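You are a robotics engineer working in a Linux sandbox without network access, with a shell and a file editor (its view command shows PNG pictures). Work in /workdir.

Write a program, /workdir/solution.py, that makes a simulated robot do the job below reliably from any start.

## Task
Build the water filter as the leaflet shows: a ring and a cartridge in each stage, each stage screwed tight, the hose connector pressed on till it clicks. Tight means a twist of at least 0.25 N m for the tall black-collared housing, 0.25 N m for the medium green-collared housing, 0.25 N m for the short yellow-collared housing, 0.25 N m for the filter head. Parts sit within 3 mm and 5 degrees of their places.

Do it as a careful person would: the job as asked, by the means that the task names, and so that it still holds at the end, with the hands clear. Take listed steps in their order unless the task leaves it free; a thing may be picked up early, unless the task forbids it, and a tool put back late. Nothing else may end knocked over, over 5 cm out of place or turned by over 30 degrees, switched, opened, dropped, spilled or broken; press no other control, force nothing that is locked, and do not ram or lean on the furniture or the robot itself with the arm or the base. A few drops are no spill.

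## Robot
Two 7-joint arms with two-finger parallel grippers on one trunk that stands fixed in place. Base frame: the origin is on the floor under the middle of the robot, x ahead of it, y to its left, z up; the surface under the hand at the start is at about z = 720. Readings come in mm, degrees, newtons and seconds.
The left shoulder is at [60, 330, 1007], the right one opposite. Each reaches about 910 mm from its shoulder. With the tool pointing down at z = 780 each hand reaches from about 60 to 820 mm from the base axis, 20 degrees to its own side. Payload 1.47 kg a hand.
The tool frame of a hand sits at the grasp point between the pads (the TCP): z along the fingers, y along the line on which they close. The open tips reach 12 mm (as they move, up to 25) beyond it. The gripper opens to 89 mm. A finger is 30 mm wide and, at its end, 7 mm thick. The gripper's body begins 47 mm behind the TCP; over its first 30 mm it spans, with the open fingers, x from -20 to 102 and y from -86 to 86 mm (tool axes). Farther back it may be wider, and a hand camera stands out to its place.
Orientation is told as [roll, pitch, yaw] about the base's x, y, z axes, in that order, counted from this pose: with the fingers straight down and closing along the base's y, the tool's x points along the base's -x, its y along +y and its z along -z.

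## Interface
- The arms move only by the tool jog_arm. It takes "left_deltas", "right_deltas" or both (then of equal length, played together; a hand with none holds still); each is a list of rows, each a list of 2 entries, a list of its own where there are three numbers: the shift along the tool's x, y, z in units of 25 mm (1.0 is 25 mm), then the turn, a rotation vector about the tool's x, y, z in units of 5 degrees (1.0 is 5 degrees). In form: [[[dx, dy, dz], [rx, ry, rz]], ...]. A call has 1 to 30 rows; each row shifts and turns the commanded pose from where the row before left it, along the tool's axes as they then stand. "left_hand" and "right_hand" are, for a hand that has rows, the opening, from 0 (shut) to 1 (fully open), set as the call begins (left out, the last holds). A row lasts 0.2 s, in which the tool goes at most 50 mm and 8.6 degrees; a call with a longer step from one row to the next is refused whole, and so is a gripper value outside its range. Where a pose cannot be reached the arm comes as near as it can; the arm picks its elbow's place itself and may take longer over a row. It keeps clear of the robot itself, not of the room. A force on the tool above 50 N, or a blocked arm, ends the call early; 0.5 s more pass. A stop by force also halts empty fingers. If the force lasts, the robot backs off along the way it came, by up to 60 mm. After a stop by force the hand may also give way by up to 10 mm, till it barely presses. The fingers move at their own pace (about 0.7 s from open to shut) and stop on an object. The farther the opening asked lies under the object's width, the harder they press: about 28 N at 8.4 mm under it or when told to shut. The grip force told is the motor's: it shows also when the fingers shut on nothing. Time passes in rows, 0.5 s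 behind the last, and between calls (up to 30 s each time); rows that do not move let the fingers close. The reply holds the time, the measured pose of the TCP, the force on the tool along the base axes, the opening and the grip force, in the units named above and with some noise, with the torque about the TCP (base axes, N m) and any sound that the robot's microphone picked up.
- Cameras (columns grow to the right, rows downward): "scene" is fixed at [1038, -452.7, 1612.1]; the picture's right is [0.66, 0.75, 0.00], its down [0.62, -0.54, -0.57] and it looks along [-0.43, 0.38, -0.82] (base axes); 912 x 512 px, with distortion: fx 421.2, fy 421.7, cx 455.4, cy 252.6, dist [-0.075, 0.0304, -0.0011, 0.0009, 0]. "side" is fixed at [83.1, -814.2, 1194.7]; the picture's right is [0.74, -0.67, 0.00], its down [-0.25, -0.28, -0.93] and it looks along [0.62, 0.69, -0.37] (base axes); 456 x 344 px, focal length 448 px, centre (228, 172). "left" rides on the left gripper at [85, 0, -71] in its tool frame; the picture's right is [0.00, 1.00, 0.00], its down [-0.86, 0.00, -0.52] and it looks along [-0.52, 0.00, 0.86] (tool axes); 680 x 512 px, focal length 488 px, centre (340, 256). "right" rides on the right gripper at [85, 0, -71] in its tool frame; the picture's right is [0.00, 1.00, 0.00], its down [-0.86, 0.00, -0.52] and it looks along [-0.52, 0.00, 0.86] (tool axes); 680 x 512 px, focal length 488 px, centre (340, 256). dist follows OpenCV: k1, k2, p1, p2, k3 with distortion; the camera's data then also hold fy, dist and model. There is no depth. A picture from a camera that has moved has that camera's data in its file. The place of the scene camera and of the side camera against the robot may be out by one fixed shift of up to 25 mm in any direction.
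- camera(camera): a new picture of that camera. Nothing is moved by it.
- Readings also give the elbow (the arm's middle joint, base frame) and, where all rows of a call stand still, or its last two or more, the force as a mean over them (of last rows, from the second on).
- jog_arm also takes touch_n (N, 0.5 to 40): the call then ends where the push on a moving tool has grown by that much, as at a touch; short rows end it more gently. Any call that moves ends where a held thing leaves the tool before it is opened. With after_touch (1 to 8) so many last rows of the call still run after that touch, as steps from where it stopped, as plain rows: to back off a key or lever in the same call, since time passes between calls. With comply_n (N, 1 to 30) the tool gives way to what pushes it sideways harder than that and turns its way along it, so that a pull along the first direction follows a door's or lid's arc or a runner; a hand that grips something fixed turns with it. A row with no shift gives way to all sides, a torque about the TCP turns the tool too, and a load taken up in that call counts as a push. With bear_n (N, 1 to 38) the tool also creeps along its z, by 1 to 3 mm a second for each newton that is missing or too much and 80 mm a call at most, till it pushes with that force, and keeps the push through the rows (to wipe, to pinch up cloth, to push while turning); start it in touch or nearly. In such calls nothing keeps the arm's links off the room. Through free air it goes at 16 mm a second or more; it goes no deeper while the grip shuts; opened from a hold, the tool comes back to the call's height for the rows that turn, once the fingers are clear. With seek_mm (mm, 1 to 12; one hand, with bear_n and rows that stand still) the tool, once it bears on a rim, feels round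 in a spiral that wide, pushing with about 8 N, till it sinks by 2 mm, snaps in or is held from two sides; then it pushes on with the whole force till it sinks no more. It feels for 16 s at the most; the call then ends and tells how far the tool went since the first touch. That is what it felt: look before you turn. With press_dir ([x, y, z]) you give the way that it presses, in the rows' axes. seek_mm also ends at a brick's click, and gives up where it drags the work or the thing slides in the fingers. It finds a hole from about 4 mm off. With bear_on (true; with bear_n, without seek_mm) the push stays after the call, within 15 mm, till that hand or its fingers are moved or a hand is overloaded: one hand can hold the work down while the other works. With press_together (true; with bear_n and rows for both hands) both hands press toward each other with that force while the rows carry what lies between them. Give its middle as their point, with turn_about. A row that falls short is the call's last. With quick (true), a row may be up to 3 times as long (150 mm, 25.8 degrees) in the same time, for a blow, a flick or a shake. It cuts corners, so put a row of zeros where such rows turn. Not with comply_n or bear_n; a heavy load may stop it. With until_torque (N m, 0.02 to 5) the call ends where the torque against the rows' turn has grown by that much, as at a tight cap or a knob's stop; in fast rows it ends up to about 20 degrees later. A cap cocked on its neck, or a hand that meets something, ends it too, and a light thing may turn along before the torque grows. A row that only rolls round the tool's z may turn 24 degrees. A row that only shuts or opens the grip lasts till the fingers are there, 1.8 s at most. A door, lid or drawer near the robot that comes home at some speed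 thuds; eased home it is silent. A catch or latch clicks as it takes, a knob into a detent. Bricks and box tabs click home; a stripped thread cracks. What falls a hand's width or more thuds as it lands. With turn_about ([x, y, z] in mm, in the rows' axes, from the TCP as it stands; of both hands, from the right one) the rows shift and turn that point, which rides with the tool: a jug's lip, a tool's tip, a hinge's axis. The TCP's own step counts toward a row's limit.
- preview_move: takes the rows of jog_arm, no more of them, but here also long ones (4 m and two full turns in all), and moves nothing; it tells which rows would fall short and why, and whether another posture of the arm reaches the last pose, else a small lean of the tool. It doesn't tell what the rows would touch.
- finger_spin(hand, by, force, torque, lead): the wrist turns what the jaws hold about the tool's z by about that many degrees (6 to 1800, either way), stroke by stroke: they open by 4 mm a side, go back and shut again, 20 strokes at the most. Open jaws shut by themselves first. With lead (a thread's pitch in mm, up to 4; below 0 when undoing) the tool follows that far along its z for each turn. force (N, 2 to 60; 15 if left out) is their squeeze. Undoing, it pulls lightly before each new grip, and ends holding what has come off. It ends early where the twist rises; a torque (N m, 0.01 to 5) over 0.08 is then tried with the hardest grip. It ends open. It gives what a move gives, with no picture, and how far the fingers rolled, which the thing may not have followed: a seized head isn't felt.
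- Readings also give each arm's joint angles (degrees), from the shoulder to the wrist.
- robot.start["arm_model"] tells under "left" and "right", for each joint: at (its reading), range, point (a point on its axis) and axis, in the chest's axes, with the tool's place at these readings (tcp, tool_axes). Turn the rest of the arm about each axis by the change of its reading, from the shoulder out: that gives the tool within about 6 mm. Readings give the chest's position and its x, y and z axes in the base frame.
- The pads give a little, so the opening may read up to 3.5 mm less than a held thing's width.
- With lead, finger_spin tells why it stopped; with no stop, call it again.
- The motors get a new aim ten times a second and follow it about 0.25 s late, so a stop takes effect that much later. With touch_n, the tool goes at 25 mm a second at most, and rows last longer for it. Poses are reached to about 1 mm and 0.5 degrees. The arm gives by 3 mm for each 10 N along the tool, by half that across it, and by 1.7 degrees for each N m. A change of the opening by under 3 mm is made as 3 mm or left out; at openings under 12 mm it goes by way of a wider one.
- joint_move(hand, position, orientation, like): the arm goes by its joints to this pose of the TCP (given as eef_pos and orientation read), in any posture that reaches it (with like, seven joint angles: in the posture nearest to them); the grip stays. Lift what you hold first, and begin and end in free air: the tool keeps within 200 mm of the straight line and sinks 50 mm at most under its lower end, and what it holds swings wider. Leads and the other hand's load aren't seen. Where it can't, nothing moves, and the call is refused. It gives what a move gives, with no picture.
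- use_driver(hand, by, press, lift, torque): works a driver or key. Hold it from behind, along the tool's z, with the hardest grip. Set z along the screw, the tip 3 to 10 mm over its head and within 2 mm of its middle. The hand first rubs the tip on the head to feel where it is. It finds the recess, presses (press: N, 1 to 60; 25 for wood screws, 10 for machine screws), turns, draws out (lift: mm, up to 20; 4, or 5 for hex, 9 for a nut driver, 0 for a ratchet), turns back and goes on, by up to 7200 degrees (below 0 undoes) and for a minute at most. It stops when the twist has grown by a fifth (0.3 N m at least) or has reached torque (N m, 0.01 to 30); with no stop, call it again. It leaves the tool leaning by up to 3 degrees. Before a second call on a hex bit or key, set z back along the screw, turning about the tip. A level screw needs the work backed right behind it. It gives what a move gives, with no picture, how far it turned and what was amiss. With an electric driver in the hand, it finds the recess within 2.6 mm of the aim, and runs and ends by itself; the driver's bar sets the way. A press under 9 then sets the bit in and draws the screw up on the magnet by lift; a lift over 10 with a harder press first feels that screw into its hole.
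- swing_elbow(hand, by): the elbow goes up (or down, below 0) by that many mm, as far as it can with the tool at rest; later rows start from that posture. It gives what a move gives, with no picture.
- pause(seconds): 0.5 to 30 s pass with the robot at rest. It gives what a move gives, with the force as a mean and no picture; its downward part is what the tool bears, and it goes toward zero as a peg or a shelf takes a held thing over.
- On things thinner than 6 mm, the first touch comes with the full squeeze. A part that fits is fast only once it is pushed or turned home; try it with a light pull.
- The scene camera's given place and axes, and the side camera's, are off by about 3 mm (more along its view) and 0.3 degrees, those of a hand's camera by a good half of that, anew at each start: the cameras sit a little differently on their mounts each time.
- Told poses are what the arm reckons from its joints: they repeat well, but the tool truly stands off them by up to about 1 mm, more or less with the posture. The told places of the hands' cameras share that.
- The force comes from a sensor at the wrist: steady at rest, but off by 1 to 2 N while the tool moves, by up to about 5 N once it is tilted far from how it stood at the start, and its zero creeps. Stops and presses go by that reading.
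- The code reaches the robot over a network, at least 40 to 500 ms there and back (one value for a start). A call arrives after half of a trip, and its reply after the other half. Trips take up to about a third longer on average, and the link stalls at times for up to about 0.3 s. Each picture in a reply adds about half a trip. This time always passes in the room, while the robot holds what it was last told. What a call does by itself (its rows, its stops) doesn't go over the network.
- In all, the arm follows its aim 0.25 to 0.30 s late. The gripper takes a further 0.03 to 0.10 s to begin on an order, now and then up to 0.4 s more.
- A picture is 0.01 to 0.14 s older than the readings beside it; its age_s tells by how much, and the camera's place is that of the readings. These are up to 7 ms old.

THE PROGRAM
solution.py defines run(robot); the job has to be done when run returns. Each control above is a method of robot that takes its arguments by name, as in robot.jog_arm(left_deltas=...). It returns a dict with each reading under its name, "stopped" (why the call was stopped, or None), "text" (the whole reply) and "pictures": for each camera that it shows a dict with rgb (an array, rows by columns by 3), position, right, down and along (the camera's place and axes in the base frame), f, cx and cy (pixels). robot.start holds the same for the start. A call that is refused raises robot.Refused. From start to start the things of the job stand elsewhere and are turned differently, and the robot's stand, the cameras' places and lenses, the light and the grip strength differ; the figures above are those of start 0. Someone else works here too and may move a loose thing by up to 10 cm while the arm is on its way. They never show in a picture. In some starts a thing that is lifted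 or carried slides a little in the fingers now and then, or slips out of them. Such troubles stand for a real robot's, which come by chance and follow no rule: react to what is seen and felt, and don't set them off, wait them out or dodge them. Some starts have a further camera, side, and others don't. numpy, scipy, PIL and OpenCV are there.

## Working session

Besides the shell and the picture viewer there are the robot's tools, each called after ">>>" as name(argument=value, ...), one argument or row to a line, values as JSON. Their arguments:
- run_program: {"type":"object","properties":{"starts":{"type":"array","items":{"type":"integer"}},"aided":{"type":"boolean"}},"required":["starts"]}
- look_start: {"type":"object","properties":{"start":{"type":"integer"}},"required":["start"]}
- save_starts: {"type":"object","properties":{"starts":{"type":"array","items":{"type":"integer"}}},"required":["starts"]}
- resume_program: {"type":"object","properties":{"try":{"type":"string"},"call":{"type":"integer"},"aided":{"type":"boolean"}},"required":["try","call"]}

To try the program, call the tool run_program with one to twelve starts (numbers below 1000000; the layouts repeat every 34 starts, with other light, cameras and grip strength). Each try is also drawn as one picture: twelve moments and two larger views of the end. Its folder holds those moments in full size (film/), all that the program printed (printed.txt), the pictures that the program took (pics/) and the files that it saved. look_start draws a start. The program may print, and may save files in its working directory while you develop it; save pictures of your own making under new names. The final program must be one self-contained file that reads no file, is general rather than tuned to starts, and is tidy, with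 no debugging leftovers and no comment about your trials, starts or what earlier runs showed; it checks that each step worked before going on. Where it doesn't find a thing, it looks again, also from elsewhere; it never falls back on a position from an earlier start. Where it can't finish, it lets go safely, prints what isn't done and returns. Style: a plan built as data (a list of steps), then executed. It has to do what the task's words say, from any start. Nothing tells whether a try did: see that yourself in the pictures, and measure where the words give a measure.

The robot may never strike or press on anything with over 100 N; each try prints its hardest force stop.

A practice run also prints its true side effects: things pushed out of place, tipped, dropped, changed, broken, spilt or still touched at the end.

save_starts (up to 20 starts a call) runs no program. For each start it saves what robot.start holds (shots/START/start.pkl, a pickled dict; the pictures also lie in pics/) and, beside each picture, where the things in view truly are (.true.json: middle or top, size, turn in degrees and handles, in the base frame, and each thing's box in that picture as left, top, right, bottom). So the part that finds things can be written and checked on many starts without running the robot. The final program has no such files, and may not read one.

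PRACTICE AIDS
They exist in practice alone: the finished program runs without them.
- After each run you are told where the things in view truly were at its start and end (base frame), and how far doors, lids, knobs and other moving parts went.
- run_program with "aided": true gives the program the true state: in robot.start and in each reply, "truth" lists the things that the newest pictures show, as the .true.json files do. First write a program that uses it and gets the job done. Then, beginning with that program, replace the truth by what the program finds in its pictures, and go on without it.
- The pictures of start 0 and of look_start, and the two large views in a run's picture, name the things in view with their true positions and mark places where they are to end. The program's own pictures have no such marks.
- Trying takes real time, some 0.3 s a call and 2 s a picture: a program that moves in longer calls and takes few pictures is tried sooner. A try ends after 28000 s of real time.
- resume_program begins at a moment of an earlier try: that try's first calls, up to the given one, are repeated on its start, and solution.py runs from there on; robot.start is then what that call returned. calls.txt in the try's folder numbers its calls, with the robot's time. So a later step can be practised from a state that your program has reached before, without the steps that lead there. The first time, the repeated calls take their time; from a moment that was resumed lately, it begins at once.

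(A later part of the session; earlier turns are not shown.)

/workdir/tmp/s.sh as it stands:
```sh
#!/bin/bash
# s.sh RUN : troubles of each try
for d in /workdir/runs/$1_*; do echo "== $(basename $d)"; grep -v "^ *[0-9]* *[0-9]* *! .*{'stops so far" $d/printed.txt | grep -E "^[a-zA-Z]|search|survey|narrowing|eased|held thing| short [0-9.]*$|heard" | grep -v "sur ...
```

>>> run_program(
  starts=[78,82,83,84,86,88,94,95,96,97,98,101],
  aided=true,
)

```text
start 78: the program ran to its end; ended at 1566 s after 865 calls; force stops 0; side effects: none; picture: runs/029_start78/film.png
truly, at the start (base frame, mm): filter foot middle [719.0, 15.0, 752.0], turned -95.0 degrees; sealing ring middle [614.0, -200.0, 739.0], turned -90.0 degrees; carbon cartridge middle [750.0, -125.0, 753.0], turned -90.0 degrees; sealing ring middle [614.0, -278.0, 739.0], turned -90.0 degrees; zeolite cartridge middle [695.0, -123.0, 749.0], turned -99.0 degrees; sealing ring middle [692.0, -200.0, 739.0], turned -90.0 degrees; felt cartridge middle [633.0, -118.0, 745.0], turned 68.0 degrees; sealing ring middle [692.0, -278.0, 739.0], turned -90.0 degrees; mesh cartridge middle [774.0, -229.0, 739.0], turned -11.0 degrees; tall black-collared housing middle [717.0, 272.0, 757.0], turned -92.0 degrees; medium green-collared housing middle [696.0, 158.0, 753.0], turned 134.0 degrees; short yellow-collared housing middle [613.0, 275.0, 749.0], turned -92.0 degrees; filter head middle [611.0, 183.0, 747.0], turned -92.0 degrees; hose connector middle [777.0, -292.0, 743.0], turned 43.0 degrees; green housing tray middle [664.0, 227.0, 728.0], turned -92.0 degrees; cartridge board middle [680.0, -205.0, 728.0], turned -90.0 degrees
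truly, at the end (base frame, mm): filter foot middle [455.0, 24.0, 752.0], turned -102.0 degrees; sealing ring middle [455.0, 25.0, 774.0], turned 70.0 degrees; carbon cartridge middle [454.0, 24.0, 801.0], turned -70.0 degrees; sealing ring middle [454.0, 24.0, 831.0], turned -64.0 degrees; zeolite cartridge middle [454.0, 23.0, 854.0], turned -80.0 degrees; sealing ring middle [454.0, 23.0, 881.0], turned -73.0 degrees; felt cartridge middle [454.0, 24.0, 900.0], turned 73.0 degrees; sealing ring middle [455.0, 24.0, 922.0], turned -72.0 degrees; mesh cartridge middle [455.0, 24.0, 935.0], turned 6.0 degrees; tall black-collared housing middle [455.0, 24.0, 809.0], turned -143.0 degrees; medium green-collared housing middle [455.0, 24.0, 862.0], turned 89.0 degrees; short yellow-collared housing middle [455.0, 24.0, 908.0], turned -150.0 degrees; filter head middle [455.0, 24.0, 947.0], turned -134.0 degrees; hose connector middle [455.0, 24.0, 976.0], turned -14.0 degrees; blue t-shirt middle [513.0, -506.0, 765.0], its own corners (two of the hem, then the upper outer ends) [[613.0, -550.0, 722.0], [580.0, -531.0, 721.0], [610.0, -466.0, 750.0], [610.0, -481.0, 724.0]], the middle of its top edge [455.0, -484.0, 798.0], 12% lying open

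start 82: the program ran to its end; ended at 1621 s after 828 calls; force stops 0; side effects: none; picture: runs/029_start82/film.png
truly, at the start (base frame, mm): filter foot middle [688.0, 60.0, 752.0], turned -96.0 degrees; sealing ring middle [614.0, -150.0, 739.0], turned -90.0 degrees; carbon cartridge middle [750.0, -75.0, 753.0], turned -90.0 degrees; sealing ring middle [614.0, -228.0, 739.0], turned -90.0 degrees; zeolite cartridge middle [680.0, -75.0, 749.0], turned -90.0 degrees; sealing ring middle [692.0, -150.0, 739.0], turned -90.0 degrees; felt cartridge middle [610.0, -75.0, 745.0], turned -90.0 degrees; sealing ring middle [692.0, -228.0, 739.0], turned -90.0 degrees; mesh cartridge middle [761.0, -174.0, 739.0], turned -156.0 degrees; tall black-collared housing middle [725.0, 319.0, 751.0], turned -151.0 degrees; medium green-collared housing middle [713.0, 230.0, 753.0], turned -86.0 degrees; short yellow-collared housing middle [630.0, 311.0, 749.0], turned 169.0 degrees; filter head middle [608.0, 202.0, 747.0], turned 26.0 degrees; hose connector middle [767.0, -259.0, 743.0], turned -176.0 degrees; blue t-shirt middle [514.0, -456.0, 765.0], its own corners (two of the hem, then the upper outer ends) [[613.0, -500.0, 722.0], [580.0, -481.0, 721.0], [610.0, -416.0, 750.0], [611.0, -431.0, 724.0]], the middle of its top edge [455.0, -434.0, 798.0], 12% lying open; green housing tray middle [658.0, 272.0, 728.0], turned -86.0 degrees
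truly, at the end (base frame, mm): filter foot middle [449.0, 60.0, 752.0], turned -103.0 degrees; sealing ring middle [449.0, 60.0, 774.0], turned 73.0 degrees; carbon cartridge middle [449.0, 60.0, 801.0], turned -15.0 degrees; sealing ring middle [449.0, 59.0, 831.0], turned -66.0 degrees; zeolite cartridge middle [448.0, 60.0, 854.0], turned -79.0 degrees; sealing ring middle [449.0, 59.0, 881.0], turned -67.0 degrees; felt cartridge middle [448.0, 60.0, 900.0], turned -78.0 degrees; sealing ring middle [449.0, 59.0, 922.0], turned -67.0 degrees; mesh cartridge middle [448.0, 60.0, 935.0], turned -137.0 degrees; tall black-collared housing middle [449.0, 60.0, 809.0], turned -123.0 degrees; medium green-collared housing middle [449.0, 60.0, 862.0], turned -137.0 degrees; short yellow-collared housing middle [449.0, 60.0, 908.0], turned 118.0 degrees; filter head middle [449.0, 60.0, 947.0], turned -9.0 degrees; hose connector middle [448.0, 60.0, 976.0], turned 6.0 degrees; blue t-shirt middle [514.0, -456.0, 765.0], its own corners (two of the hem, then the upper outer ends) [[613.0, -500.0, 722.0], [580.0, -481.0, 721.0], [610.0, -416.0, 750.0], [611.0, -431.0, 724.0]], the middle of its top edge [455.0, -434.0, 798.0], 12% lying open; green housing tray middle [658.0, 272.0, 728.0], turned -86.0 degrees

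start 83: the program ran to its end; ended at 1707 s after 821 calls; force stops 0; side effects: none; picture: runs/029_start83/film.png
truly, at the start (base frame, mm): filter foot middle [699.0, 53.0, 752.0], turned -92.0 degrees; sealing ring middle [614.0, -150.0, 739.0], turned -90.0 degrees; carbon cartridge middle [750.0, -75.0, 753.0], turned -90.0 degrees; sealing ring middle [614.0, -228.0, 739.0], turned -90.0 degrees; zeolite cartridge middle [680.0, -75.0, 749.0], turned -90.0 degrees; sealing ring middle [692.0, -150.0, 739.0], turned -90.0 degrees; felt cartridge middle [610.0, -75.0, 745.0], turned -90.0 degrees; sealing ring middle [692.0, -228.0, 739.0], turned -90.0 degrees; mesh cartridge middle [797.0, -158.0, 736.0], turned 141.0 degrees; tall black-collared housing middle [725.0, 331.0, 757.0], turned -89.0 degrees; medium green-collared housing middle [721.0, 228.0, 753.0], turned -172.0 degrees; short yellow-collared housing middle [621.0, 330.0, 749.0], turned -89.0 degrees; filter head middle [622.0, 238.0, 747.0], turned -89.0 degrees; hose connector middle [753.0, -212.0, 743.0], turned -71.0 degrees; blue t-shirt middle [514.0, -456.0, 765.0], its own corners (two of the hem, then the upper outer ends) [[613.0, -500.0, 722.0], [580.0, -481.0, 721.0], [610.0, -416.0, 750.0], [611.0, -431.0, 724.0]], the middle of its top edge [455.0, -434.0, 798.0], 12% lying open; green housing tray middle [674.0, 284.0, 728.0], turned -89.0 degrees
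truly, at the end (base frame, mm): filter foot middle [453.0, 58.0, 752.0], turned -103.0 degrees; sealing ring middle [453.0, 58.0, 774.0], turned 65.0 degrees; carbon cartridge middle [452.0, 59.0, 801.0], turned -12.0 degrees; sealing ring middle [453.0, 58.0, 831.0], turned -60.0 degrees; zeolite cartridge middle [452.0, 59.0, 854.0], turned -77.0 degrees; sealing ring middle [453.0, 59.0, 881.0], turned -71.0 degrees; felt cartridge middle [452.0, 58.0, 900.0], turned -81.0 degrees; sealing ring middle [453.0, 58.0, 922.0], turned -69.0 degrees; mesh cartridge middle [453.0, 59.0, 935.0], turned -84.0 degrees; tall black-collared housing middle [453.0, 58.0, 809.0], turned -149.0 degrees; medium green-collared housing middle [453.0, 58.0, 862.0], turned 135.0 degrees; short yellow-collared housing middle [453.0, 58.0, 908.0], turned -151.0 degrees; filter head middle [453.0, 58.0, 947.0], turned -139.0 degrees; hose connector middle [453.0, 59.0, 976.0], turned -21.0 degrees; blue t-shirt middle [514.0, -456.0, 765.0], its own corners (two of the hem, then the upper outer ends) [[613.0, -500.0, 722.0], [580.0, -481.0, 721.0], [610.0, -416.0, 750.0], [611.0, -431.0, 724.0]], the middle of its top edge [455.0, -434.0, 798.0], 12% lying open; green housing tray middle [674.0, 284.0, 728.0], turned -89.0 degrees

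start 84: the program ran to its end; ended at 1458 s after 781 calls; force stops 0; side effects: none; picture: runs/029_start84/film.png
truly, at the start (base frame, mm): filter foot middle [612.0, 9.0, 752.0], turned -93.0 degrees; sealing ring middle [568.0, -209.0, 739.0], turned -91.0 degrees; carbon cartridge middle [699.0, -142.0, 753.0], turned 15.0 degrees; sealing ring middle [567.0, -287.0, 739.0], turned -91.0 degrees; zeolite cartridge middle [646.0, -149.0, 749.0], turned 19.0 degrees; sealing ring middle [646.0, -210.0, 739.0], turned -91.0 degrees; felt cartridge middle [566.0, -134.0, 745.0], turned -91.0 degrees; sealing ring middle [645.0, -288.0, 739.0], turned -91.0 degrees; mesh cartridge middle [750.0, -218.0, 736.0], turned -82.0 degrees; tall black-collared housing middle [682.0, 276.0, 757.0], turned -90.0 degrees; medium green-collared housing middle [682.0, 184.0, 753.0], turned -90.0 degrees; short yellow-collared housing middle [563.0, 294.0, 749.0], turned 80.0 degrees; filter head middle [556.0, 189.0, 747.0], turned 153.0 degrees; hose connector middle [711.0, -290.0, 752.0], turned -91.0 degrees; blue t-shirt middle [463.0, -506.0, 765.0], its own corners (two of the hem, then the upper outer ends) [[563.0, -550.0, 722.0], [530.0, -531.0, 721.0], [560.0, -466.0, 750.0], [560.0, -481.0, 724.0]], the middle of its top edge [405.0, -484.0, 798.0], 12% lying open; green housing tray middle [630.0, 230.0, 728.0], turned -90.0 degrees
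truly, at the end (base frame, mm): filter foot middle [400.0, 16.0, 752.0], turned -103.0 degrees; sealing ring middle [400.0, 15.0, 774.0], turned 65.0 degrees; carbon cartridge middle [400.0, 16.0, 801.0], turned 40.0 degrees; sealing ring middle [400.0, 17.0, 831.0], turned -65.0 degrees; zeolite cartridge middle [400.0, 16.0, 854.0], turned 41.0 degrees; sealing ring middle [401.0, 16.0, 881.0], turned -65.0 degrees; felt cartridge middle [400.0, 16.0, 900.0], turned -83.0 degrees; sealing ring middle [400.0, 17.0, 922.0], turned -65.0 degrees; mesh cartridge middle [400.0, 16.0, 935.0], turned 53.0 degrees; tall black-collared housing middle [400.0, 16.0, 809.0], turned -148.0 degrees; medium green-collared housing middle [400.0, 16.0, 862.0], turned -138.0 degrees; short yellow-collared housing middle [400.0, 16.0, 908.0], turned 18.0 degrees; filter head middle [400.0, 16.0, 947.0], turned 107.0 degrees; hose connector middle [400.0, 16.0, 976.0], turned -55.0 degrees; blue t-shirt middle [463.0, -506.0, 765.0], its own corners (two of the hem, then the upper outer ends) [[563.0, -550.0, 722.0], [530.0, -531.0, 721.0], [560.0, -466.0, 750.0], [560.0, -481.0, 724.0]], the middle of its top edge [405.0, -484.0, 798.0], 12% lying open; green housing tray middle [630.0, 230.0, 728.0], turned -90.0 degrees

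start 86: the program ran to its end; ended at 1804 s after 970 calls; force stops 0; side effects: none; picture: runs/029_start86/film.png
truly, at the start (base frame, mm): filter foot middle [709.0, 75.0, 752.0], turned 93.0 degrees; sealing ring middle [664.0, -150.0, 739.0], turned -90.0 degrees; carbon cartridge middle [800.0, -75.0, 753.0], turned -90.0 degrees; sealing ring middle [664.0, -228.0, 739.0], turned -90.0 degrees; zeolite cartridge middle [730.0, -75.0, 749.0], turned -90.0 degrees; sealing ring middle [742.0, -150.0, 739.0], turned -90.0 degrees; felt cartridge middle [660.0, -75.0, 745.0], turned -90.0 degrees; sealing ring middle [742.0, -228.0, 739.0], turned -90.0 degrees; mesh cartridge middle [808.0, -150.0, 739.0], turned -90.0 degrees; tall black-collared housing middle [774.0, 311.0, 757.0], turned -92.0 degrees; medium green-collared housing middle [771.0, 219.0, 753.0], turned -92.0 degrees; short yellow-collared housing middle [652.0, 333.0, 749.0], turned 179.0 degrees; filter head middle [667.0, 223.0, 747.0], turned -92.0 degrees; hose connector middle [871.0, -225.0, 734.0], turned -29.0 degrees; blue t-shirt middle [563.0, -456.0, 765.0], its own corners (two of the hem, then the upper outer ends) [[663.0, -500.0, 722.0], [630.0, -481.0, 721.0], [660.0, -416.0, 750.0], [660.0, -431.0, 724.0]], the middle of its top edge [505.0, -434.0, 798.0], 12% lying open; green housing tray middle [721.0, 267.0, 728.0], turned -92.0 degrees
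truly, at the end (base frame, mm): filter foot middle [464.0, 77.0, 752.0], turned 102.0 degrees; sealing ring middle [464.0, 77.0, 774.0], turned 74.0 degrees; carbon cartridge middle [463.0, 76.0, 801.0], turned -172.0 degrees; sealing ring middle [463.0, 77.0, 831.0], turned -62.0 degrees; zeolite cartridge middle [464.0, 77.0, 854.0], turned -74.0 degrees; sealing ring middle [464.0, 77.0, 881.0], turned -73.0 degrees; felt cartridge middle [463.0, 77.0, 900.0], turned -79.0 degrees; sealing ring middle [463.0, 77.0, 922.0], turned -64.0 degrees; mesh cartridge middle [464.0, 77.0, 935.0], turned -90.0 degrees; tall black-collared housing middle [464.0, 77.0, 809.0], turned -147.0 degrees; medium green-collared housing middle [464.0, 77.0, 862.0], turned -146.0 degrees; short yellow-collared housing middle [464.0, 77.0, 908.0], turned 123.0 degrees; filter head middle [464.0, 77.0, 947.0], turned -134.0 degrees; hose connector middle [464.0, 77.0, 976.0], turned -132.0 degrees; blue t-shirt middle [563.0, -456.0, 765.0], its own corners (two of the hem, then the upper outer ends) [[663.0, -500.0, 722.0], [630.0, -481.0, 721.0], [660.0, -416.0, 750.0], [660.0, -431.0, 724.0]], the middle of its top edge [505.0, -434.0, 798.0], 12% lying open

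start 88: the program ran to its end; ended at 1605 s after 801 calls; force stops 0; side effects: none; picture: runs/029_start88/film.png
truly, at the start (base frame, mm): filter foot middle [632.0, 34.0, 752.0], turned -82.0 degrees; sealing ring middle [558.0, -202.0, 739.0], turned -92.0 degrees; carbon cartridge middle [692.0, -118.0, 753.0], turned 67.0 degrees; sealing ring middle [555.0, -280.0, 739.0], turned -92.0 degrees; zeolite cartridge middle [627.0, -129.0, 749.0], turned -92.0 degrees; sealing ring middle [636.0, -205.0, 739.0], turned -92.0 degrees; felt cartridge middle [557.0, -127.0, 745.0], turned -92.0 degrees; sealing ring middle [633.0, -283.0, 739.0], turned -92.0 degrees; mesh cartridge middle [702.0, -207.0, 739.0], turned -92.0 degrees; tall black-collared housing middle [711.0, 274.0, 751.0], turned 16.0 degrees; medium green-collared housing middle [683.0, 183.0, 753.0], turned -89.0 degrees; short yellow-collared housing middle [600.0, 298.0, 749.0], turned -33.0 degrees; filter head middle [552.0, 195.0, 747.0], turned 122.0 degrees; hose connector middle [797.0, -245.0, 733.0], turned -165.0 degrees; green housing tray middle [631.0, 229.0, 728.0], turned -89.0 degrees; cartridge board middle [624.0, -209.0, 728.0], turned -92.0 degrees
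truly, at the end (base frame, mm): filter foot middle [392.0, 45.0, 752.0], turned -79.0 degrees; sealing ring middle [392.0, 44.0, 774.0], turned 78.0 degrees; carbon cartridge middle [391.0, 45.0, 801.0], turned 86.0 degrees; sealing ring middle [393.0, 45.0, 831.0], turned -64.0 degrees; zeolite cartridge middle [392.0, 45.0, 854.0], turned -79.0 degrees; sealing ring middle [392.0, 46.0, 881.0], turned -64.0 degrees; felt cartridge middle [392.0, 46.0, 900.0], turned -79.0 degrees; sealing ring middle [391.0, 45.0, 922.0], turned -62.0 degrees; mesh cartridge middle [392.0, 46.0, 935.0], turned -89.0 degrees; tall black-collared housing middle [392.0, 45.0, 809.0], turned 56.0 degrees; medium green-collared housing middle [392.0, 45.0, 862.0], turned -140.0 degrees; short yellow-collared housing middle [392.0, 45.0, 908.0], turned -91.0 degrees; filter head middle [392.0, 45.0, 947.0], turned 79.0 degrees; hose connector middle [393.0, 45.0, 976.0], turned -62.0 degrees; blue t-shirt middle [463.0, -506.0, 765.0], its own corners (two of the hem, then the upper outer ends) [[563.0, -550.0, 722.0], [530.0, -531.0, 721.0], [560.0, -466.0, 750.0], [560.0, -481.0, 724.0]], the middle of its top edge [405.0, -484.0, 798.0], 12% lying open; green housing tray middle [630.0, 229.0, 728.0], turned -89.0 degrees

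start 94: the program ran to its end; ended at 1596 s after 813 calls; force stops 0; side effects: none; picture: runs/029_start94/film.png
truly, at the start (base frame, mm): filter foot middle [668.0, 37.0, 752.0], turned -92.0 degrees; sealing ring middle [557.0, -192.0, 739.0], turned -94.0 degrees; carbon cartridge middle [698.0, -126.0, 753.0], turned -94.0 degrees; sealing ring middle [552.0, -270.0, 739.0], turned -94.0 degrees; zeolite cartridge middle [628.0, -121.0, 749.0], turned -94.0 degrees; sealing ring middle [635.0, -197.0, 739.0], turned -94.0 degrees; felt cartridge middle [558.0, -117.0, 745.0], turned -94.0 degrees; sealing ring middle [630.0, -275.0, 739.0], turned -94.0 degrees; mesh cartridge middle [729.0, -224.0, 739.0], turned -3.0 degrees; tall black-collared housing middle [648.0, 275.0, 751.0], turned 61.0 degrees; medium green-collared housing middle [682.0, 184.0, 753.0], turned -90.0 degrees; short yellow-collared housing middle [551.0, 286.0, 749.0], turned 142.0 degrees; filter head middle [578.0, 184.0, 747.0], turned -90.0 degrees; hose connector middle [658.0, -370.0, 734.0], turned 45.0 degrees; cartridge board middle [623.0, -201.0, 728.0], turned -94.0 degrees; green housing tray middle [630.0, 230.0, 728.0], turned -90.0 degrees
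truly, at the end (base frame, mm): filter foot middle [389.0, 43.0, 752.0], turned -104.0 degrees; sealing ring middle [390.0, 44.0, 774.0], turned 67.0 degrees; carbon cartridge middle [389.0, 44.0, 801.0], turned -68.0 degrees; sealing ring middle [390.0, 44.0, 831.0], turned -62.0 degrees; zeolite cartridge middle [389.0, 44.0, 854.0], turned -73.0 degrees; sealing ring middle [389.0, 44.0, 881.0], turned -64.0 degrees; felt cartridge middle [389.0, 44.0, 900.0], turned -75.0 degrees; sealing ring middle [389.0, 43.0, 922.0], turned -68.0 degrees; mesh cartridge middle [389.0, 44.0, 935.0], turned 19.0 degrees; tall black-collared housing middle [389.0, 43.0, 809.0], turned -165.0 degrees; medium green-collared housing middle [389.0, 43.0, 862.0], turned -138.0 degrees; short yellow-collared housing middle [389.0, 43.0, 908.0], turned 85.0 degrees; filter head middle [389.0, 43.0, 947.0], turned -134.0 degrees; hose connector middle [389.0, 43.0, 976.0], turned 109.0 degrees; blue t-shirt middle [463.0, -506.0, 765.0], its own corners (two of the hem, then the upper outer ends) [[563.0, -550.0, 722.0], [530.0, -531.0, 721.0], [560.0, -466.0, 750.0], [560.0, -481.0, 724.0]], the middle of its top edge [405.0, -484.0, 798.0], 12% lying open; green housing tray middle [630.0, 230.0, 728.0], turned -90.0 degrees

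start 95: the program ran to its end; ended at 1855 s after 867 calls; force stops 1, the hardest at 50 N; side effects: none; picture: runs/029_start95/film.png
truly, at the start (base frame, mm): filter foot middle [623.0, 71.0, 752.0], turned -102.0 degrees; sealing ring middle [558.0, -150.0, 739.0], turned -94.0 degrees; carbon cartridge middle [699.0, -85.0, 753.0], turned -94.0 degrees; sealing ring middle [553.0, -228.0, 739.0], turned -94.0 degrees; zeolite cartridge middle [629.0, -80.0, 749.0], turned -94.0 degrees; sealing ring middle [636.0, -156.0, 739.0], turned -94.0 degrees; felt cartridge middle [561.0, -58.0, 745.0], turned 78.0 degrees; sealing ring middle [630.0, -233.0, 739.0], turned -94.0 degrees; mesh cartridge middle [702.0, -160.0, 739.0], turned -94.0 degrees; tall black-collared housing middle [696.0, 332.0, 751.0], turned 61.0 degrees; medium green-collared housing middle [682.0, 234.0, 753.0], turned -90.0 degrees; short yellow-collared housing middle [584.0, 349.0, 749.0], turned 11.0 degrees; filter head middle [578.0, 234.0, 747.0], turned -90.0 degrees; hose connector middle [802.0, -241.0, 734.0], turned -173.0 degrees; cartridge board middle [623.0, -160.0, 728.0], turned -94.0 degrees; green housing tray middle [630.0, 280.0, 728.0], turned -90.0 degrees
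truly, at the end (base frame, mm): filter foot middle [395.0, 76.0, 752.0], turned -101.0 degrees; sealing ring middle [396.0, 76.0, 774.0], turned 69.0 degrees; carbon cartridge middle [395.0, 76.0, 801.0], turned -73.0 degrees; sealing ring middle [395.0, 77.0, 831.0], turned -65.0 degrees; zeolite cartridge middle [395.0, 77.0, 854.0], turned -76.0 degrees; sealing ring middle [395.0, 77.0, 881.0], turned -87.0 degrees; felt cartridge middle [396.0, 77.0, 900.0], turned 84.0 degrees; sealing ring middle [395.0, 76.0, 922.0], turned -68.0 degrees; mesh cartridge middle [395.0, 77.0, 935.0], turned -91.0 degrees; tall black-collared housing middle [395.0, 76.0, 809.0], turned -144.0 degrees; medium green-collared housing middle [395.0, 76.0, 862.0], turned -143.0 degrees; short yellow-collared housing middle [395.0, 76.0, 908.0], turned -55.0 degrees; filter head middle [395.0, 76.0, 947.0], turned -142.0 degrees; hose connector middle [395.0, 76.0, 976.0], turned 34.0 degrees; blue t-shirt middle [464.0, -456.0, 765.0], its own corners (two of the hem, then the upper outer ends) [[563.0, -500.0, 722.0], [530.0, -481.0, 721.0], [560.0, -416.0, 750.0], [561.0, -431.0, 724.0]], the middle of its top edge [405.0, -434.0, 798.0], 12% lying open; green housing tray middle [630.0, 280.0, 728.0], turned -90.0 degrees

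start 96: the program ran to its end; ended at 1582 s after 827 calls; force stops 1, the hardest at 50 N; side effects: none; picture: runs/029_start96/film.png
truly, at the start (base frame, mm): filter foot middle [621.0, 117.0, 752.0], turned -19.0 degrees; sealing ring middle [564.0, -100.0, 739.0], turned -90.0 degrees; carbon cartridge middle [677.0, -21.0, 753.0], turned 178.0 degrees; sealing ring middle [564.0, -178.0, 739.0], turned -90.0 degrees; zeolite cartridge middle [630.0, -25.0, 749.0], turned -90.0 degrees; sealing ring middle [642.0, -100.0, 739.0], turned -90.0 degrees; felt cartridge middle [560.0, -25.0, 745.0], turned -90.0 degrees; sealing ring middle [642.0, -178.0, 739.0], turned -90.0 degrees; mesh cartridge middle [750.0, -114.0, 735.0], turned 56.0 degrees; tall black-collared housing middle [680.0, 383.0, 757.0], turned -88.0 degrees; medium green-collared housing middle [683.0, 292.0, 753.0], turned -88.0 degrees; short yellow-collared housing middle [585.0, 369.0, 749.0], turned -102.0 degrees; filter head middle [597.0, 267.0, 747.0], turned 138.0 degrees; hose connector middle [737.0, -184.0, 743.0], turned 26.0 degrees; cartridge board middle [630.0, -105.0, 728.0], turned -90.0 degrees; blue t-shirt middle [463.0, -406.0, 765.0], its own corners (two of the hem, then the upper outer ends) [[563.0, -450.0, 722.0], [530.0, -431.0, 721.0], [560.0, -366.0, 750.0], [560.0, -381.0, 724.0]], the middle of its top edge [405.0, -384.0, 798.0], 12% lying open
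truly, at the end (base frame, mm): filter foot middle [401.0, 75.0, 752.0], turned -12.0 degrees; sealing ring middle [401.0, 75.0, 774.0], turned 73.0 degrees; carbon cartridge middle [401.0, 75.0, 801.0], turned -161.0 degrees; sealing ring middle [401.0, 76.0, 831.0], turned -69.0 degrees; zeolite cartridge middle [401.0, 76.0, 854.0], turned -73.0 degrees; sealing ring middle [402.0, 75.0, 881.0], turned -68.0 degrees; felt cartridge middle [401.0, 76.0, 900.0], turned -86.0 degrees; sealing ring middle [401.0, 75.0, 922.0], turned -63.0 degrees; mesh cartridge middle [401.0, 76.0, 935.0], turned 14.0 degrees; tall black-collared housing middle [401.0, 75.0, 809.0], turned -149.0 degrees; medium green-collared housing middle [401.0, 75.0, 862.0], turned -141.0 degrees; short yellow-collared housing middle [401.0, 75.0, 908.0], turned -166.0 degrees; filter head middle [401.0, 75.0, 947.0], turned 87.0 degrees; hose connector middle [401.0, 75.0, 976.0], turned -27.0 degrees; blue t-shirt middle [463.0, -406.0, 765.0], its own corners (two of the hem, then the upper outer ends) [[563.0, -450.0, 722.0], [530.0, -431.0, 721.0], [560.0, -366.0, 750.0], [560.0, -381.0, 724.0]], the middle of its top edge [405.0, -384.0, 798.0], 12% lying open; green housing tray middle [630.0, 336.0, 728.0], turned -88.0 degrees

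start 97: the program ran to its end; ended at 1594 s after 881 calls; force stops 0; side effects: none; picture: runs/029_start97/film.png
truly, at the start (base frame, mm): filter foot middle [663.0, 116.0, 752.0], turned 114.0 degrees; sealing ring middle [614.0, -117.0, 739.0], turned -93.0 degrees; carbon cartridge middle [740.0, -40.0, 753.0], turned 38.0 degrees; sealing ring middle [609.0, -195.0, 739.0], turned -93.0 degrees; zeolite cartridge middle [684.0, -46.0, 749.0], turned -93.0 degrees; sealing ring middle [692.0, -121.0, 739.0], turned -93.0 degrees; felt cartridge middle [614.0, -42.0, 745.0], turned -93.0 degrees; sealing ring middle [687.0, -199.0, 739.0], turned -93.0 degrees; mesh cartridge middle [757.0, -125.0, 739.0], turned -93.0 degrees; tall black-collared housing middle [698.0, 375.0, 751.0], turned -69.0 degrees; medium green-collared housing middle [723.0, 262.0, 753.0], turned 4.0 degrees; short yellow-collared housing middle [628.0, 376.0, 749.0], turned -90.0 degrees; filter head middle [636.0, 261.0, 747.0], turned -167.0 degrees; hose connector middle [848.0, -188.0, 734.0], turned -153.0 degrees; blue t-shirt middle [514.0, -406.0, 765.0], its own corners (two of the hem, then the upper outer ends) [[613.0, -450.0, 722.0], [580.0, -431.0, 721.0], [610.0, -366.0, 750.0], [611.0, -381.0, 724.0]], the middle of its top edge [455.0, -384.0, 798.0], 12% lying open; green housing tray middle [680.0, 330.0, 728.0], turned -90.0 degrees
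truly, at the end (base frame, mm): filter foot middle [451.0, 60.0, 752.0], turned 122.0 degrees; sealing ring middle [450.0, 60.0, 774.0], turned 67.0 degrees; carbon cartridge middle [451.0, 60.0, 801.0], turned 111.0 degrees; sealing ring middle [451.0, 61.0, 831.0], turned -71.0 degrees; zeolite cartridge middle [451.0, 60.0, 854.0], turned -82.0 degrees; sealing ring middle [451.0, 60.0, 881.0], turned -90.0 degrees; felt cartridge middle [450.0, 60.0, 900.0], turned -83.0 degrees; sealing ring middle [450.0, 61.0, 922.0], turned -70.0 degrees; mesh cartridge middle [451.0, 60.0, 935.0], turned -74.0 degrees; tall black-collared housing middle [451.0, 60.0, 809.0], turned -167.0 degrees; medium green-collared housing middle [451.0, 60.0, 862.0], turned -48.0 degrees; short yellow-collared housing middle [451.0, 60.0, 908.0], turned -153.0 degrees; filter head middle [451.0, 60.0, 947.0], turned 146.0 degrees; hose connector middle [451.0, 60.0, 976.0], turned 84.0 degrees; blue t-shirt middle [514.0, -406.0, 765.0], its own corners (two of the hem, then the upper outer ends) [[613.0, -450.0, 722.0], [580.0, -431.0, 721.0], [610.0, -366.0, 750.0], [611.0, -381.0, 724.0]], the middle of its top edge [455.0, -384.0, 798.0], 12% lying open; green housing tray middle [680.0, 330.0, 728.0], turned -90.0 degrees

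start 98: the program ran to its end; ended at 1669 s after 888 calls; force stops 0; side effects: none; picture: runs/029_start98/film.png
truly, at the start (base frame, mm): filter foot middle [699.0, 76.0, 752.0], turned -88.0 degrees; sealing ring middle [614.0, -150.0, 739.0], turned -90.0 degrees; carbon cartridge middle [750.0, -75.0, 753.0], turned -90.0 degrees; sealing ring middle [614.0, -228.0, 739.0], turned -90.0 degrees; zeolite cartridge middle [680.0, -75.0, 749.0], turned -90.0 degrees; sealing ring middle [692.0, -150.0, 739.0], turned -90.0 degrees; felt cartridge middle [610.0, -75.0, 745.0], turned -90.0 degrees; sealing ring middle [692.0, -228.0, 739.0], turned -90.0 degrees; mesh cartridge middle [758.0, -150.0, 739.0], turned -90.0 degrees; tall black-collared housing middle [716.0, 323.0, 751.0], turned 102.0 degrees; medium green-collared housing middle [721.0, 211.0, 753.0], turned 119.0 degrees; short yellow-collared housing middle [628.0, 326.0, 749.0], turned -90.0 degrees; filter head middle [605.0, 251.0, 747.0], turned 19.0 degrees; hose connector middle [754.0, -198.0, 743.0], turned 159.0 degrees; cartridge board middle [680.0, -155.0, 728.0], turned -90.0 degrees; blue t-shirt middle [513.0, -456.0, 765.0], its own corners (two of the hem, then the upper outer ends) [[613.0, -500.0, 722.0], [580.0, -481.0, 721.0], [610.0, -416.0, 750.0], [610.0, -431.0, 724.0]], the middle of its top edge [455.0, -434.0, 798.0], 12% lying open
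truly, at the end (base frame, mm): filter foot middle [451.0, 76.0, 752.0], turned -78.0 degrees; sealing ring middle [451.0, 75.0, 774.0], turned 69.0 degrees; carbon cartridge middle [450.0, 76.0, 801.0], turned -12.0 degrees; sealing ring middle [451.0, 75.0, 831.0], turned -64.0 degrees; zeolite cartridge middle [451.0, 76.0, 854.0], turned -77.0 degrees; sealing ring middle [450.0, 76.0, 881.0], turned -69.0 degrees; felt cartridge middle [450.0, 76.0, 900.0], turned -79.0 degrees; sealing ring middle [451.0, 75.0, 922.0], turned -69.0 degrees; mesh cartridge middle [450.0, 76.0, 935.0], turned 40.0 degrees; tall black-collared housing middle [451.0, 76.0, 809.0], turned -117.0 degrees; medium green-collared housing middle [451.0, 76.0, 862.0], turned 68.0 degrees; short yellow-collared housing middle [451.0, 76.0, 908.0], turned -154.0 degrees; filter head middle [451.0, 76.0, 947.0], turned -27.0 degrees; hose connector middle [451.0, 76.0, 976.0], turned 4.0 degrees; blue t-shirt middle [513.0, -456.0, 765.0], its own corners (two of the hem, then the upper outer ends) [[613.0, -500.0, 722.0], [580.0, -481.0, 721.0], [610.0, -416.0, 750.0], [610.0, -431.0, 724.0]], the middle of its top edge [455.0, -434.0, 798.0], 12% lying open; green housing tray middle [680.0, 280.0, 728.0], turned -90.0 degrees

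start 101: the program ran to its end; ended at 1475 s after 791 calls; force stops 1, the hardest at 50 N; side effects: none; picture: runs/029_start101/film.png
truly, at the start (base frame, mm): filter foot middle [642.0, 128.0, 752.0], turned -101.0 degrees; sealing ring middle [564.0, -100.0, 739.0], turned -90.0 degrees; carbon cartridge middle [689.0, -23.0, 753.0], turned -98.0 degrees; sealing ring middle [564.0, -178.0, 739.0], turned -90.0 degrees; zeolite cartridge middle [628.0, -9.0, 749.0], turned -24.0 degrees; sealing ring middle [642.0, -100.0, 739.0], turned -90.0 degrees; felt cartridge middle [560.0, -25.0, 745.0], turned -90.0 degrees; sealing ring middle [642.0, -178.0, 739.0], turned -90.0 degrees; mesh cartridge middle [708.0, -100.0, 739.0], turned -90.0 degrees; tall black-collared housing middle [677.0, 379.0, 751.0], turned -160.0 degrees; medium green-collared housing middle [669.0, 266.0, 753.0], turned -5.0 degrees; short yellow-collared housing middle [569.0, 394.0, 749.0], turned -15.0 degrees; filter head middle [582.0, 280.0, 747.0], turned -90.0 degrees; hose connector middle [808.0, -211.0, 733.0], turned 178.0 degrees; green housing tray middle [634.0, 326.0, 728.0], turned -90.0 degrees; cartridge board middle [630.0, -105.0, 728.0], turned -90.0 degrees
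truly, at the end (base frame, mm): filter foot middle [403.0, 75.0, 752.0], turned -102.0 degrees; sealing ring middle [403.0, 75.0, 774.0], turned 70.0 degrees; carbon cartridge middle [402.0, 76.0, 801.0], turned -79.0 degrees; sealing ring middle [403.0, 76.0, 831.0], turned -70.0 degrees; zeolite cartridge middle [402.0, 75.0, 854.0], turned -17.0 degrees; sealing ring middle [402.0, 76.0, 881.0], turned -72.0 degrees; felt cartridge middle [403.0, 75.0, 900.0], turned -85.0 degrees; sealing ring middle [403.0, 75.0, 922.0], turned -61.0 degrees; mesh cartridge middle [402.0, 75.0, 935.0], turned -95.0 degrees; tall black-collared housing middle [403.0, 75.0, 809.0], turned -130.0 degrees; medium green-collared housing middle [403.0, 75.0, 862.0], turned -56.0 degrees; short yellow-collared housing middle [403.0, 75.0, 908.0], turned -79.0 degrees; filter head middle [403.0, 75.0, 947.0], turned -139.0 degrees; hose connector middle [421.0, -123.0, 743.0], turned -89.0 degrees; blue t-shirt middle [463.0, -406.0, 765.0], its own corners (two of the hem, then the upper outer ends) [[563.0, -450.0, 722.0], [530.0, -431.0, 721.0], [560.0, -366.0, 750.0], [560.0, -381.0, 724.0]], the middle of its top edge [405.0, -384.0, 798.0], 12% lying open; green housing tray middle [634.0, 326.0, 728.0], turned -90.0 degrees
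```

```bash
cd /workdir; cp -r dev dev_029; sed -n '/STEP press/,$p' runs/029_start101/printed.txt | cut -c1-200 | head -70
```

```text
 703 1316 STEP press connector
 704 1321   park [-5.6 -0.3  4.3  0.1  2.5  0.2 -2.4]
 708 1327   seen conn [ 808 -210  733] t96 s0.69 err[-0.2  1.   0.2] T97 0.59 0.61 moved 5.5
 708 1327   grasp right side cost 5.5 lean 20 w 46 lays
 714 1339   last conn [ 808 -210  733] t96 s0.55 err[-0.4  0.8  0.2] T97 moved 0.4
 717 1346   grip w 46.1 of 46.0 short 0.4 [-0.1 -0.1  1.2]
 719 1348   hold conn [ 807 -211  760] t98 s0.63 err[-0.9  0.2 -1.1] T96 exp conn [ 808 -210  761] t96 s0.69 err[-0.3  0.9  0.2] T96 d [-1.1  0.6  1.1] ang 2.2
 719 1348   set down at [ 459.9 -117.3  733.7] [-1.   0.2  0. ] lean 19
 721 1353   hold conn [ 460 -116  761] t90 s0.61 err[0.4 0.  1. ] T89 exp conn [ 460 -117  759] t90 s0.63 err[ 0.2 -0.8 -1.1] T89 d [ 1.5  0.  -1.7] ang 0.7
 726 1362   lower [-0.3  0.2  1.8] F [-0.3 -0.5  1.7]
 732 1372   seen conn [ 459 -117  734] t90 s0.92 err[-1.4  0.3 -0.1] T90 0.79 0.85 moved 1.8
 732 1372   grasp right side cost 5.0 lean 35 w 25 
 735 1377   last conn [ 459 -117  734] t90 s0.86 err[-0.8  0.3 -0.1] T90 moved 0.6
 738 1384   grip w 27.2 of 25.0 short -0.7 [ 0.1 -0.1  0.7]
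 740 1386   hold conn [ 458 -117  762] t90 s0.72 err[-1.3  1.1  0.4] T90 exp conn [ 458 -117  762] t90 s0.92 err[-1.1  0.7  0.1] T90 d [ 0.1  0.4 -0.4] ang 1.2
 740 1386   set down at [ 424.9 -117.3  743. ] [0. 0. 1.] lean 54
 742 1391   hold conn [ 425 -119  768] t1 s0.82 err[ 0.7  0.4 -0.1] T1 exp conn [ 425 -118  768] t0 s0.72 err[0.7 0.8 0. ] T1 d [-0.1 -0.3  0.1] ang 1.2
 747 1400   lower [-0.   0.4  0.5] F [-0.4 -0.6  1.9]
 753 1409   seen conn [ 424 -117  743] t0 s0.91 err[ 0.2  0.  -0.1] T0 0.85 0.76 moved 1.0
 753 1409   grasp right top cost 0.0 lean 0 w 14 
 758 1416   last conn [ 424 -117  743] t0 s0.77 err[ 0.2  0.1 -0.1] T0 moved 0.1
 761 1422    ! jog_arm {'stopped': 'stopped in row 1 (right hand): the force on the tool passed its limit at 50 N (the readings are from after the stop); the commanded pose is now the measured one', '
 761 1422   grip w 16.6 of 14.0 short -1.0 [ 0.  -0.9  1.9]
 762 1424    ! jog_arm {'stops so far': '1, the hardest at 50 N'}
 763 1424   hold conn [ 430 -118  754] t5 s0.27 err[ 5.1 -1.5 10.8] T0 exp conn [ 425 -117  771] t0 s0.91 err[-0.3 -0.  28.3] T0 d [-5.3  1.5 17.5] ang 4.5
press connector: the connector is not to be seen in the fingers
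 764 1426    ! jog_arm {'stops so far': '1, the hardest at 50 N'}
 765 1428    ! jog_arm {'stops so far': '1, the hardest at 50 N'}
 765 1428 STEP press connector
 766 1431    ! jog_arm {'stops so far': '1, the hardest at 50 N'}
 767 1431   hold conn [ 441   62 1017] t18 s0.22 err[ 16.4 179.4 273.6] T0 exp conn [ 443   69 1008] t0 s0.91 err[ 18.2 185.7 265.5] T0 d [ 0.6 -6.5 -8.1] ang 17.6
press connector: the connector is not to be seen in the fingers
 768 1433    ! jog_arm {'stops so far': '1, the hardest at 50 N'}
 769 1435    ! jog_arm {'stops so far': '1, the hardest at 50 N'}
 769 1435 STEP press connector
 770 1436    ! jog_arm {'stops so far': '1, the hardest at 50 N'}
 771 1436   hold conn [ 444   63 1016] t13 s0.22 err[ 19.4 180.2 272.9] T0 exp conn [ 443   69 1008] t0 s0.91 err[ 18.1 185.9 265. ] T0 d [-2.3 -5.4 -7.9] ang 13.0
press connector: the connector is not to be seen in the fingers
 772 1438    ! jog_arm {'stops so far': '1, the hardest at 50 N'}
 773 1440    ! jog_arm {'stops so far': '1, the hardest at 50 N'}
 773 1440   set down at [459.9 -87.3 743. ] [0. 0. 1.] lean 0
 774 1445    ! jog_arm {'stops so far': '1, the hardest at 50 N'}
 775 1445   hold conn [455 -93 766] t29 s0.16 err[30.2 23.8 22.8] T0 exp conn [460 -86 768] t0 s0.91 err[34.9 30.6 25.3] T0 d [ 0.7 -8.3  2.5] ang 28.8
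while recovering: the connector is not to be seen in the fingers
 775 1445 STEP press connector
 776 1450    ! jog_arm {'stops so far': '1, the hardest at 50 N'}
 777 1450   hold conn [ 449   62 1011] t8 s0.17 err[ 23.8 179.2 268.2] T0 exp conn [ 443   69 1008] t0 s0.91 err[ 17.8 185.5 264.6] T0 d [-7.1 -5.1 -3.6] ang 8.0
press connector: the connector is not to be seen in the fingers
 778 1451    ! jog_arm {'stops so far': '1, the hardest at 50 N'}
 779 1453    ! jog_arm {'stops so far': '1, the hardest at 50 N'}
 779 1453 STEP press connector
 780 1455    ! jog_arm {'stops so far': '1, the hardest at 50 N'}
 781 1455   hold conn [ 444   62 1007] t13 s0.24 err[ 19.2 178.9 264.2] T0 exp conn [ 443   69 1008] t0 s0.91 err[ 18.  185.6 264.6] T0 d [-2.4 -6.4  0.3] ang 13.0
press connector: the connector is not to be seen in the fingers
 782 1456    ! jog_arm {'stops so far': '1, the hardest at 50 N'}
 783 1458    ! jog_arm {'stops so far': '1, the hardest at 50 N'}
 783 1458   set down at [424.9 -87.3 743. ] [0. 0. 1.] lean 0
 784 1462    ! jog_arm {'stops so far': '1, the hardest at 50 N'}
 785 1462   hold conn [422 -81 770] t10 s0.14 err[-3.4 36.  27.3] T0 exp conn [424 -87 768] t0 s0.91 err[-0.8 29.9 24.6] T0 d [ 5.3  3.9 -2.7] ang 10.6
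while recovering: the connector is not to be seen in the fingers
 787 1467    ! jog_arm {'stops so far': '1, the hardest at 50 N'}
 788 1468    ! jog_arm {'stops so far': '1, the hardest at 50 N'}
 789 1470    ! jog_arm {'stops so far': '1, the hardest at 50 N'}
 790 1474    ! jog_arm {'stops so far': '1, the hardest at 50 N'}
 790 1474   park [-21.4  -2.6  17.3   0.1   9.5   1.1  -9. ]
 791 1475    ! joint_move {'stops so far': '1, the hardest at 50 N'}
Not done: press connector
                                                                                                                                                                                                        
```

```bash
cd /workdir; bash tmp/s.sh 029 150 | grep -v "The filter is built"; grep -h " slid " runs/029_*/printed.txt | grep -vc False
```

```text
== 029_start101
press connector: the connector is not to be seen in the fingers
press connector: the connector is not to be seen in the fingers
press connector: the connector is not to be seen in the fingers
while recovering: the connector is not to be seen in the fingers
press connector: the connector is not to be seen in the fingers
press connector: the connector is not to be seen in the fingers
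while recovering: the connector is not to be seen in the fingers
Not done: press connector
== 029_start78
  52  111   search foot [657  20 752] t1 s0.70 err[ 0.1 -3.  -0.4] T0
 776 1414   search conn [ 786 -280  742] t96 s0.49 err[ 0.7 -0.4  0.3] T97
== 029_start82
== 029_start83
 456  956   eased 0.1
== 029_start84
 282  558   eased -0.2
 622 1171   eased -0.2
 736 1385    ! jog_arm {'stopped': 'stopped in row 9 (right hand): the held thing left the tool; the commanded pose is now the measured one', 'heard':
press connector: the right arm was stopped: stopped in row 9 (right hand): the held thing left the tool; the commanded pose is now the measured one
 742 1393   search conn [ 594 -147  753] t0 s0.74 err[-0.  -0.4  1.2] T0
== 029_start86
 133  272    ! jog_arm {'stopped': 'stopped in row 12 (right hand): the held thing left the tool; the commanded pose is now the measured one'}
put carbon cartridge: the right arm was stopped: stopped in row 12 (right hand): the held thing left the tool; the commanded pose is now the measured 
 139  281   search carb [538 -65 735] t85 s0.71 err[-0.8  1.2 -1. ] T90
 188  375   eased -0.3
 432  821    ! jog_arm {'stopped': 'stopped in row 8 (left hand): the held thing left the tool; the commanded pose is now the measured one', 'heard': 
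put medium housing: the left arm was stopped: stopped in row 8 (left hand): the held thing left the tool; the commanded pose is now the measured one
 438  829   search medi [717 -19 748] t90 s0.70 err[ 0.1 -1.1  0.1] T90
 783 1458   eased -0.0
== 029_start88
 146  327   narrowing, short 2.1
 773 1555   eased 12.6
== 029_start94
== 029_start95
  36  112   search foot [548  88 754] t1 s0.87 err[ 0.2 -0.9  1.8] T0
 763 1643   narrowing, short 5.1
 766 1648   short 5.0
press connector: the fingers met something on their way to the connector
 779 1675   short 8.0
press connector: the fingers met something on their way to the connector
== 029_start96
 168  337   search tall [663 351 759] t0 s0.95 err[-0.6 -1.3  1.5] T0
 809 1550   eased 10.3
== 029_start97
  65  159   search foot [493  55 750] t0 s0.87 err[ 1.4 -1.8 -2.1] T0
 783 1431   narrowing, short 3.1
 849 1542   eased 12.1
 859 1556   eased 12.0
== 029_start98
 866 1631   eased 10.1
0
```

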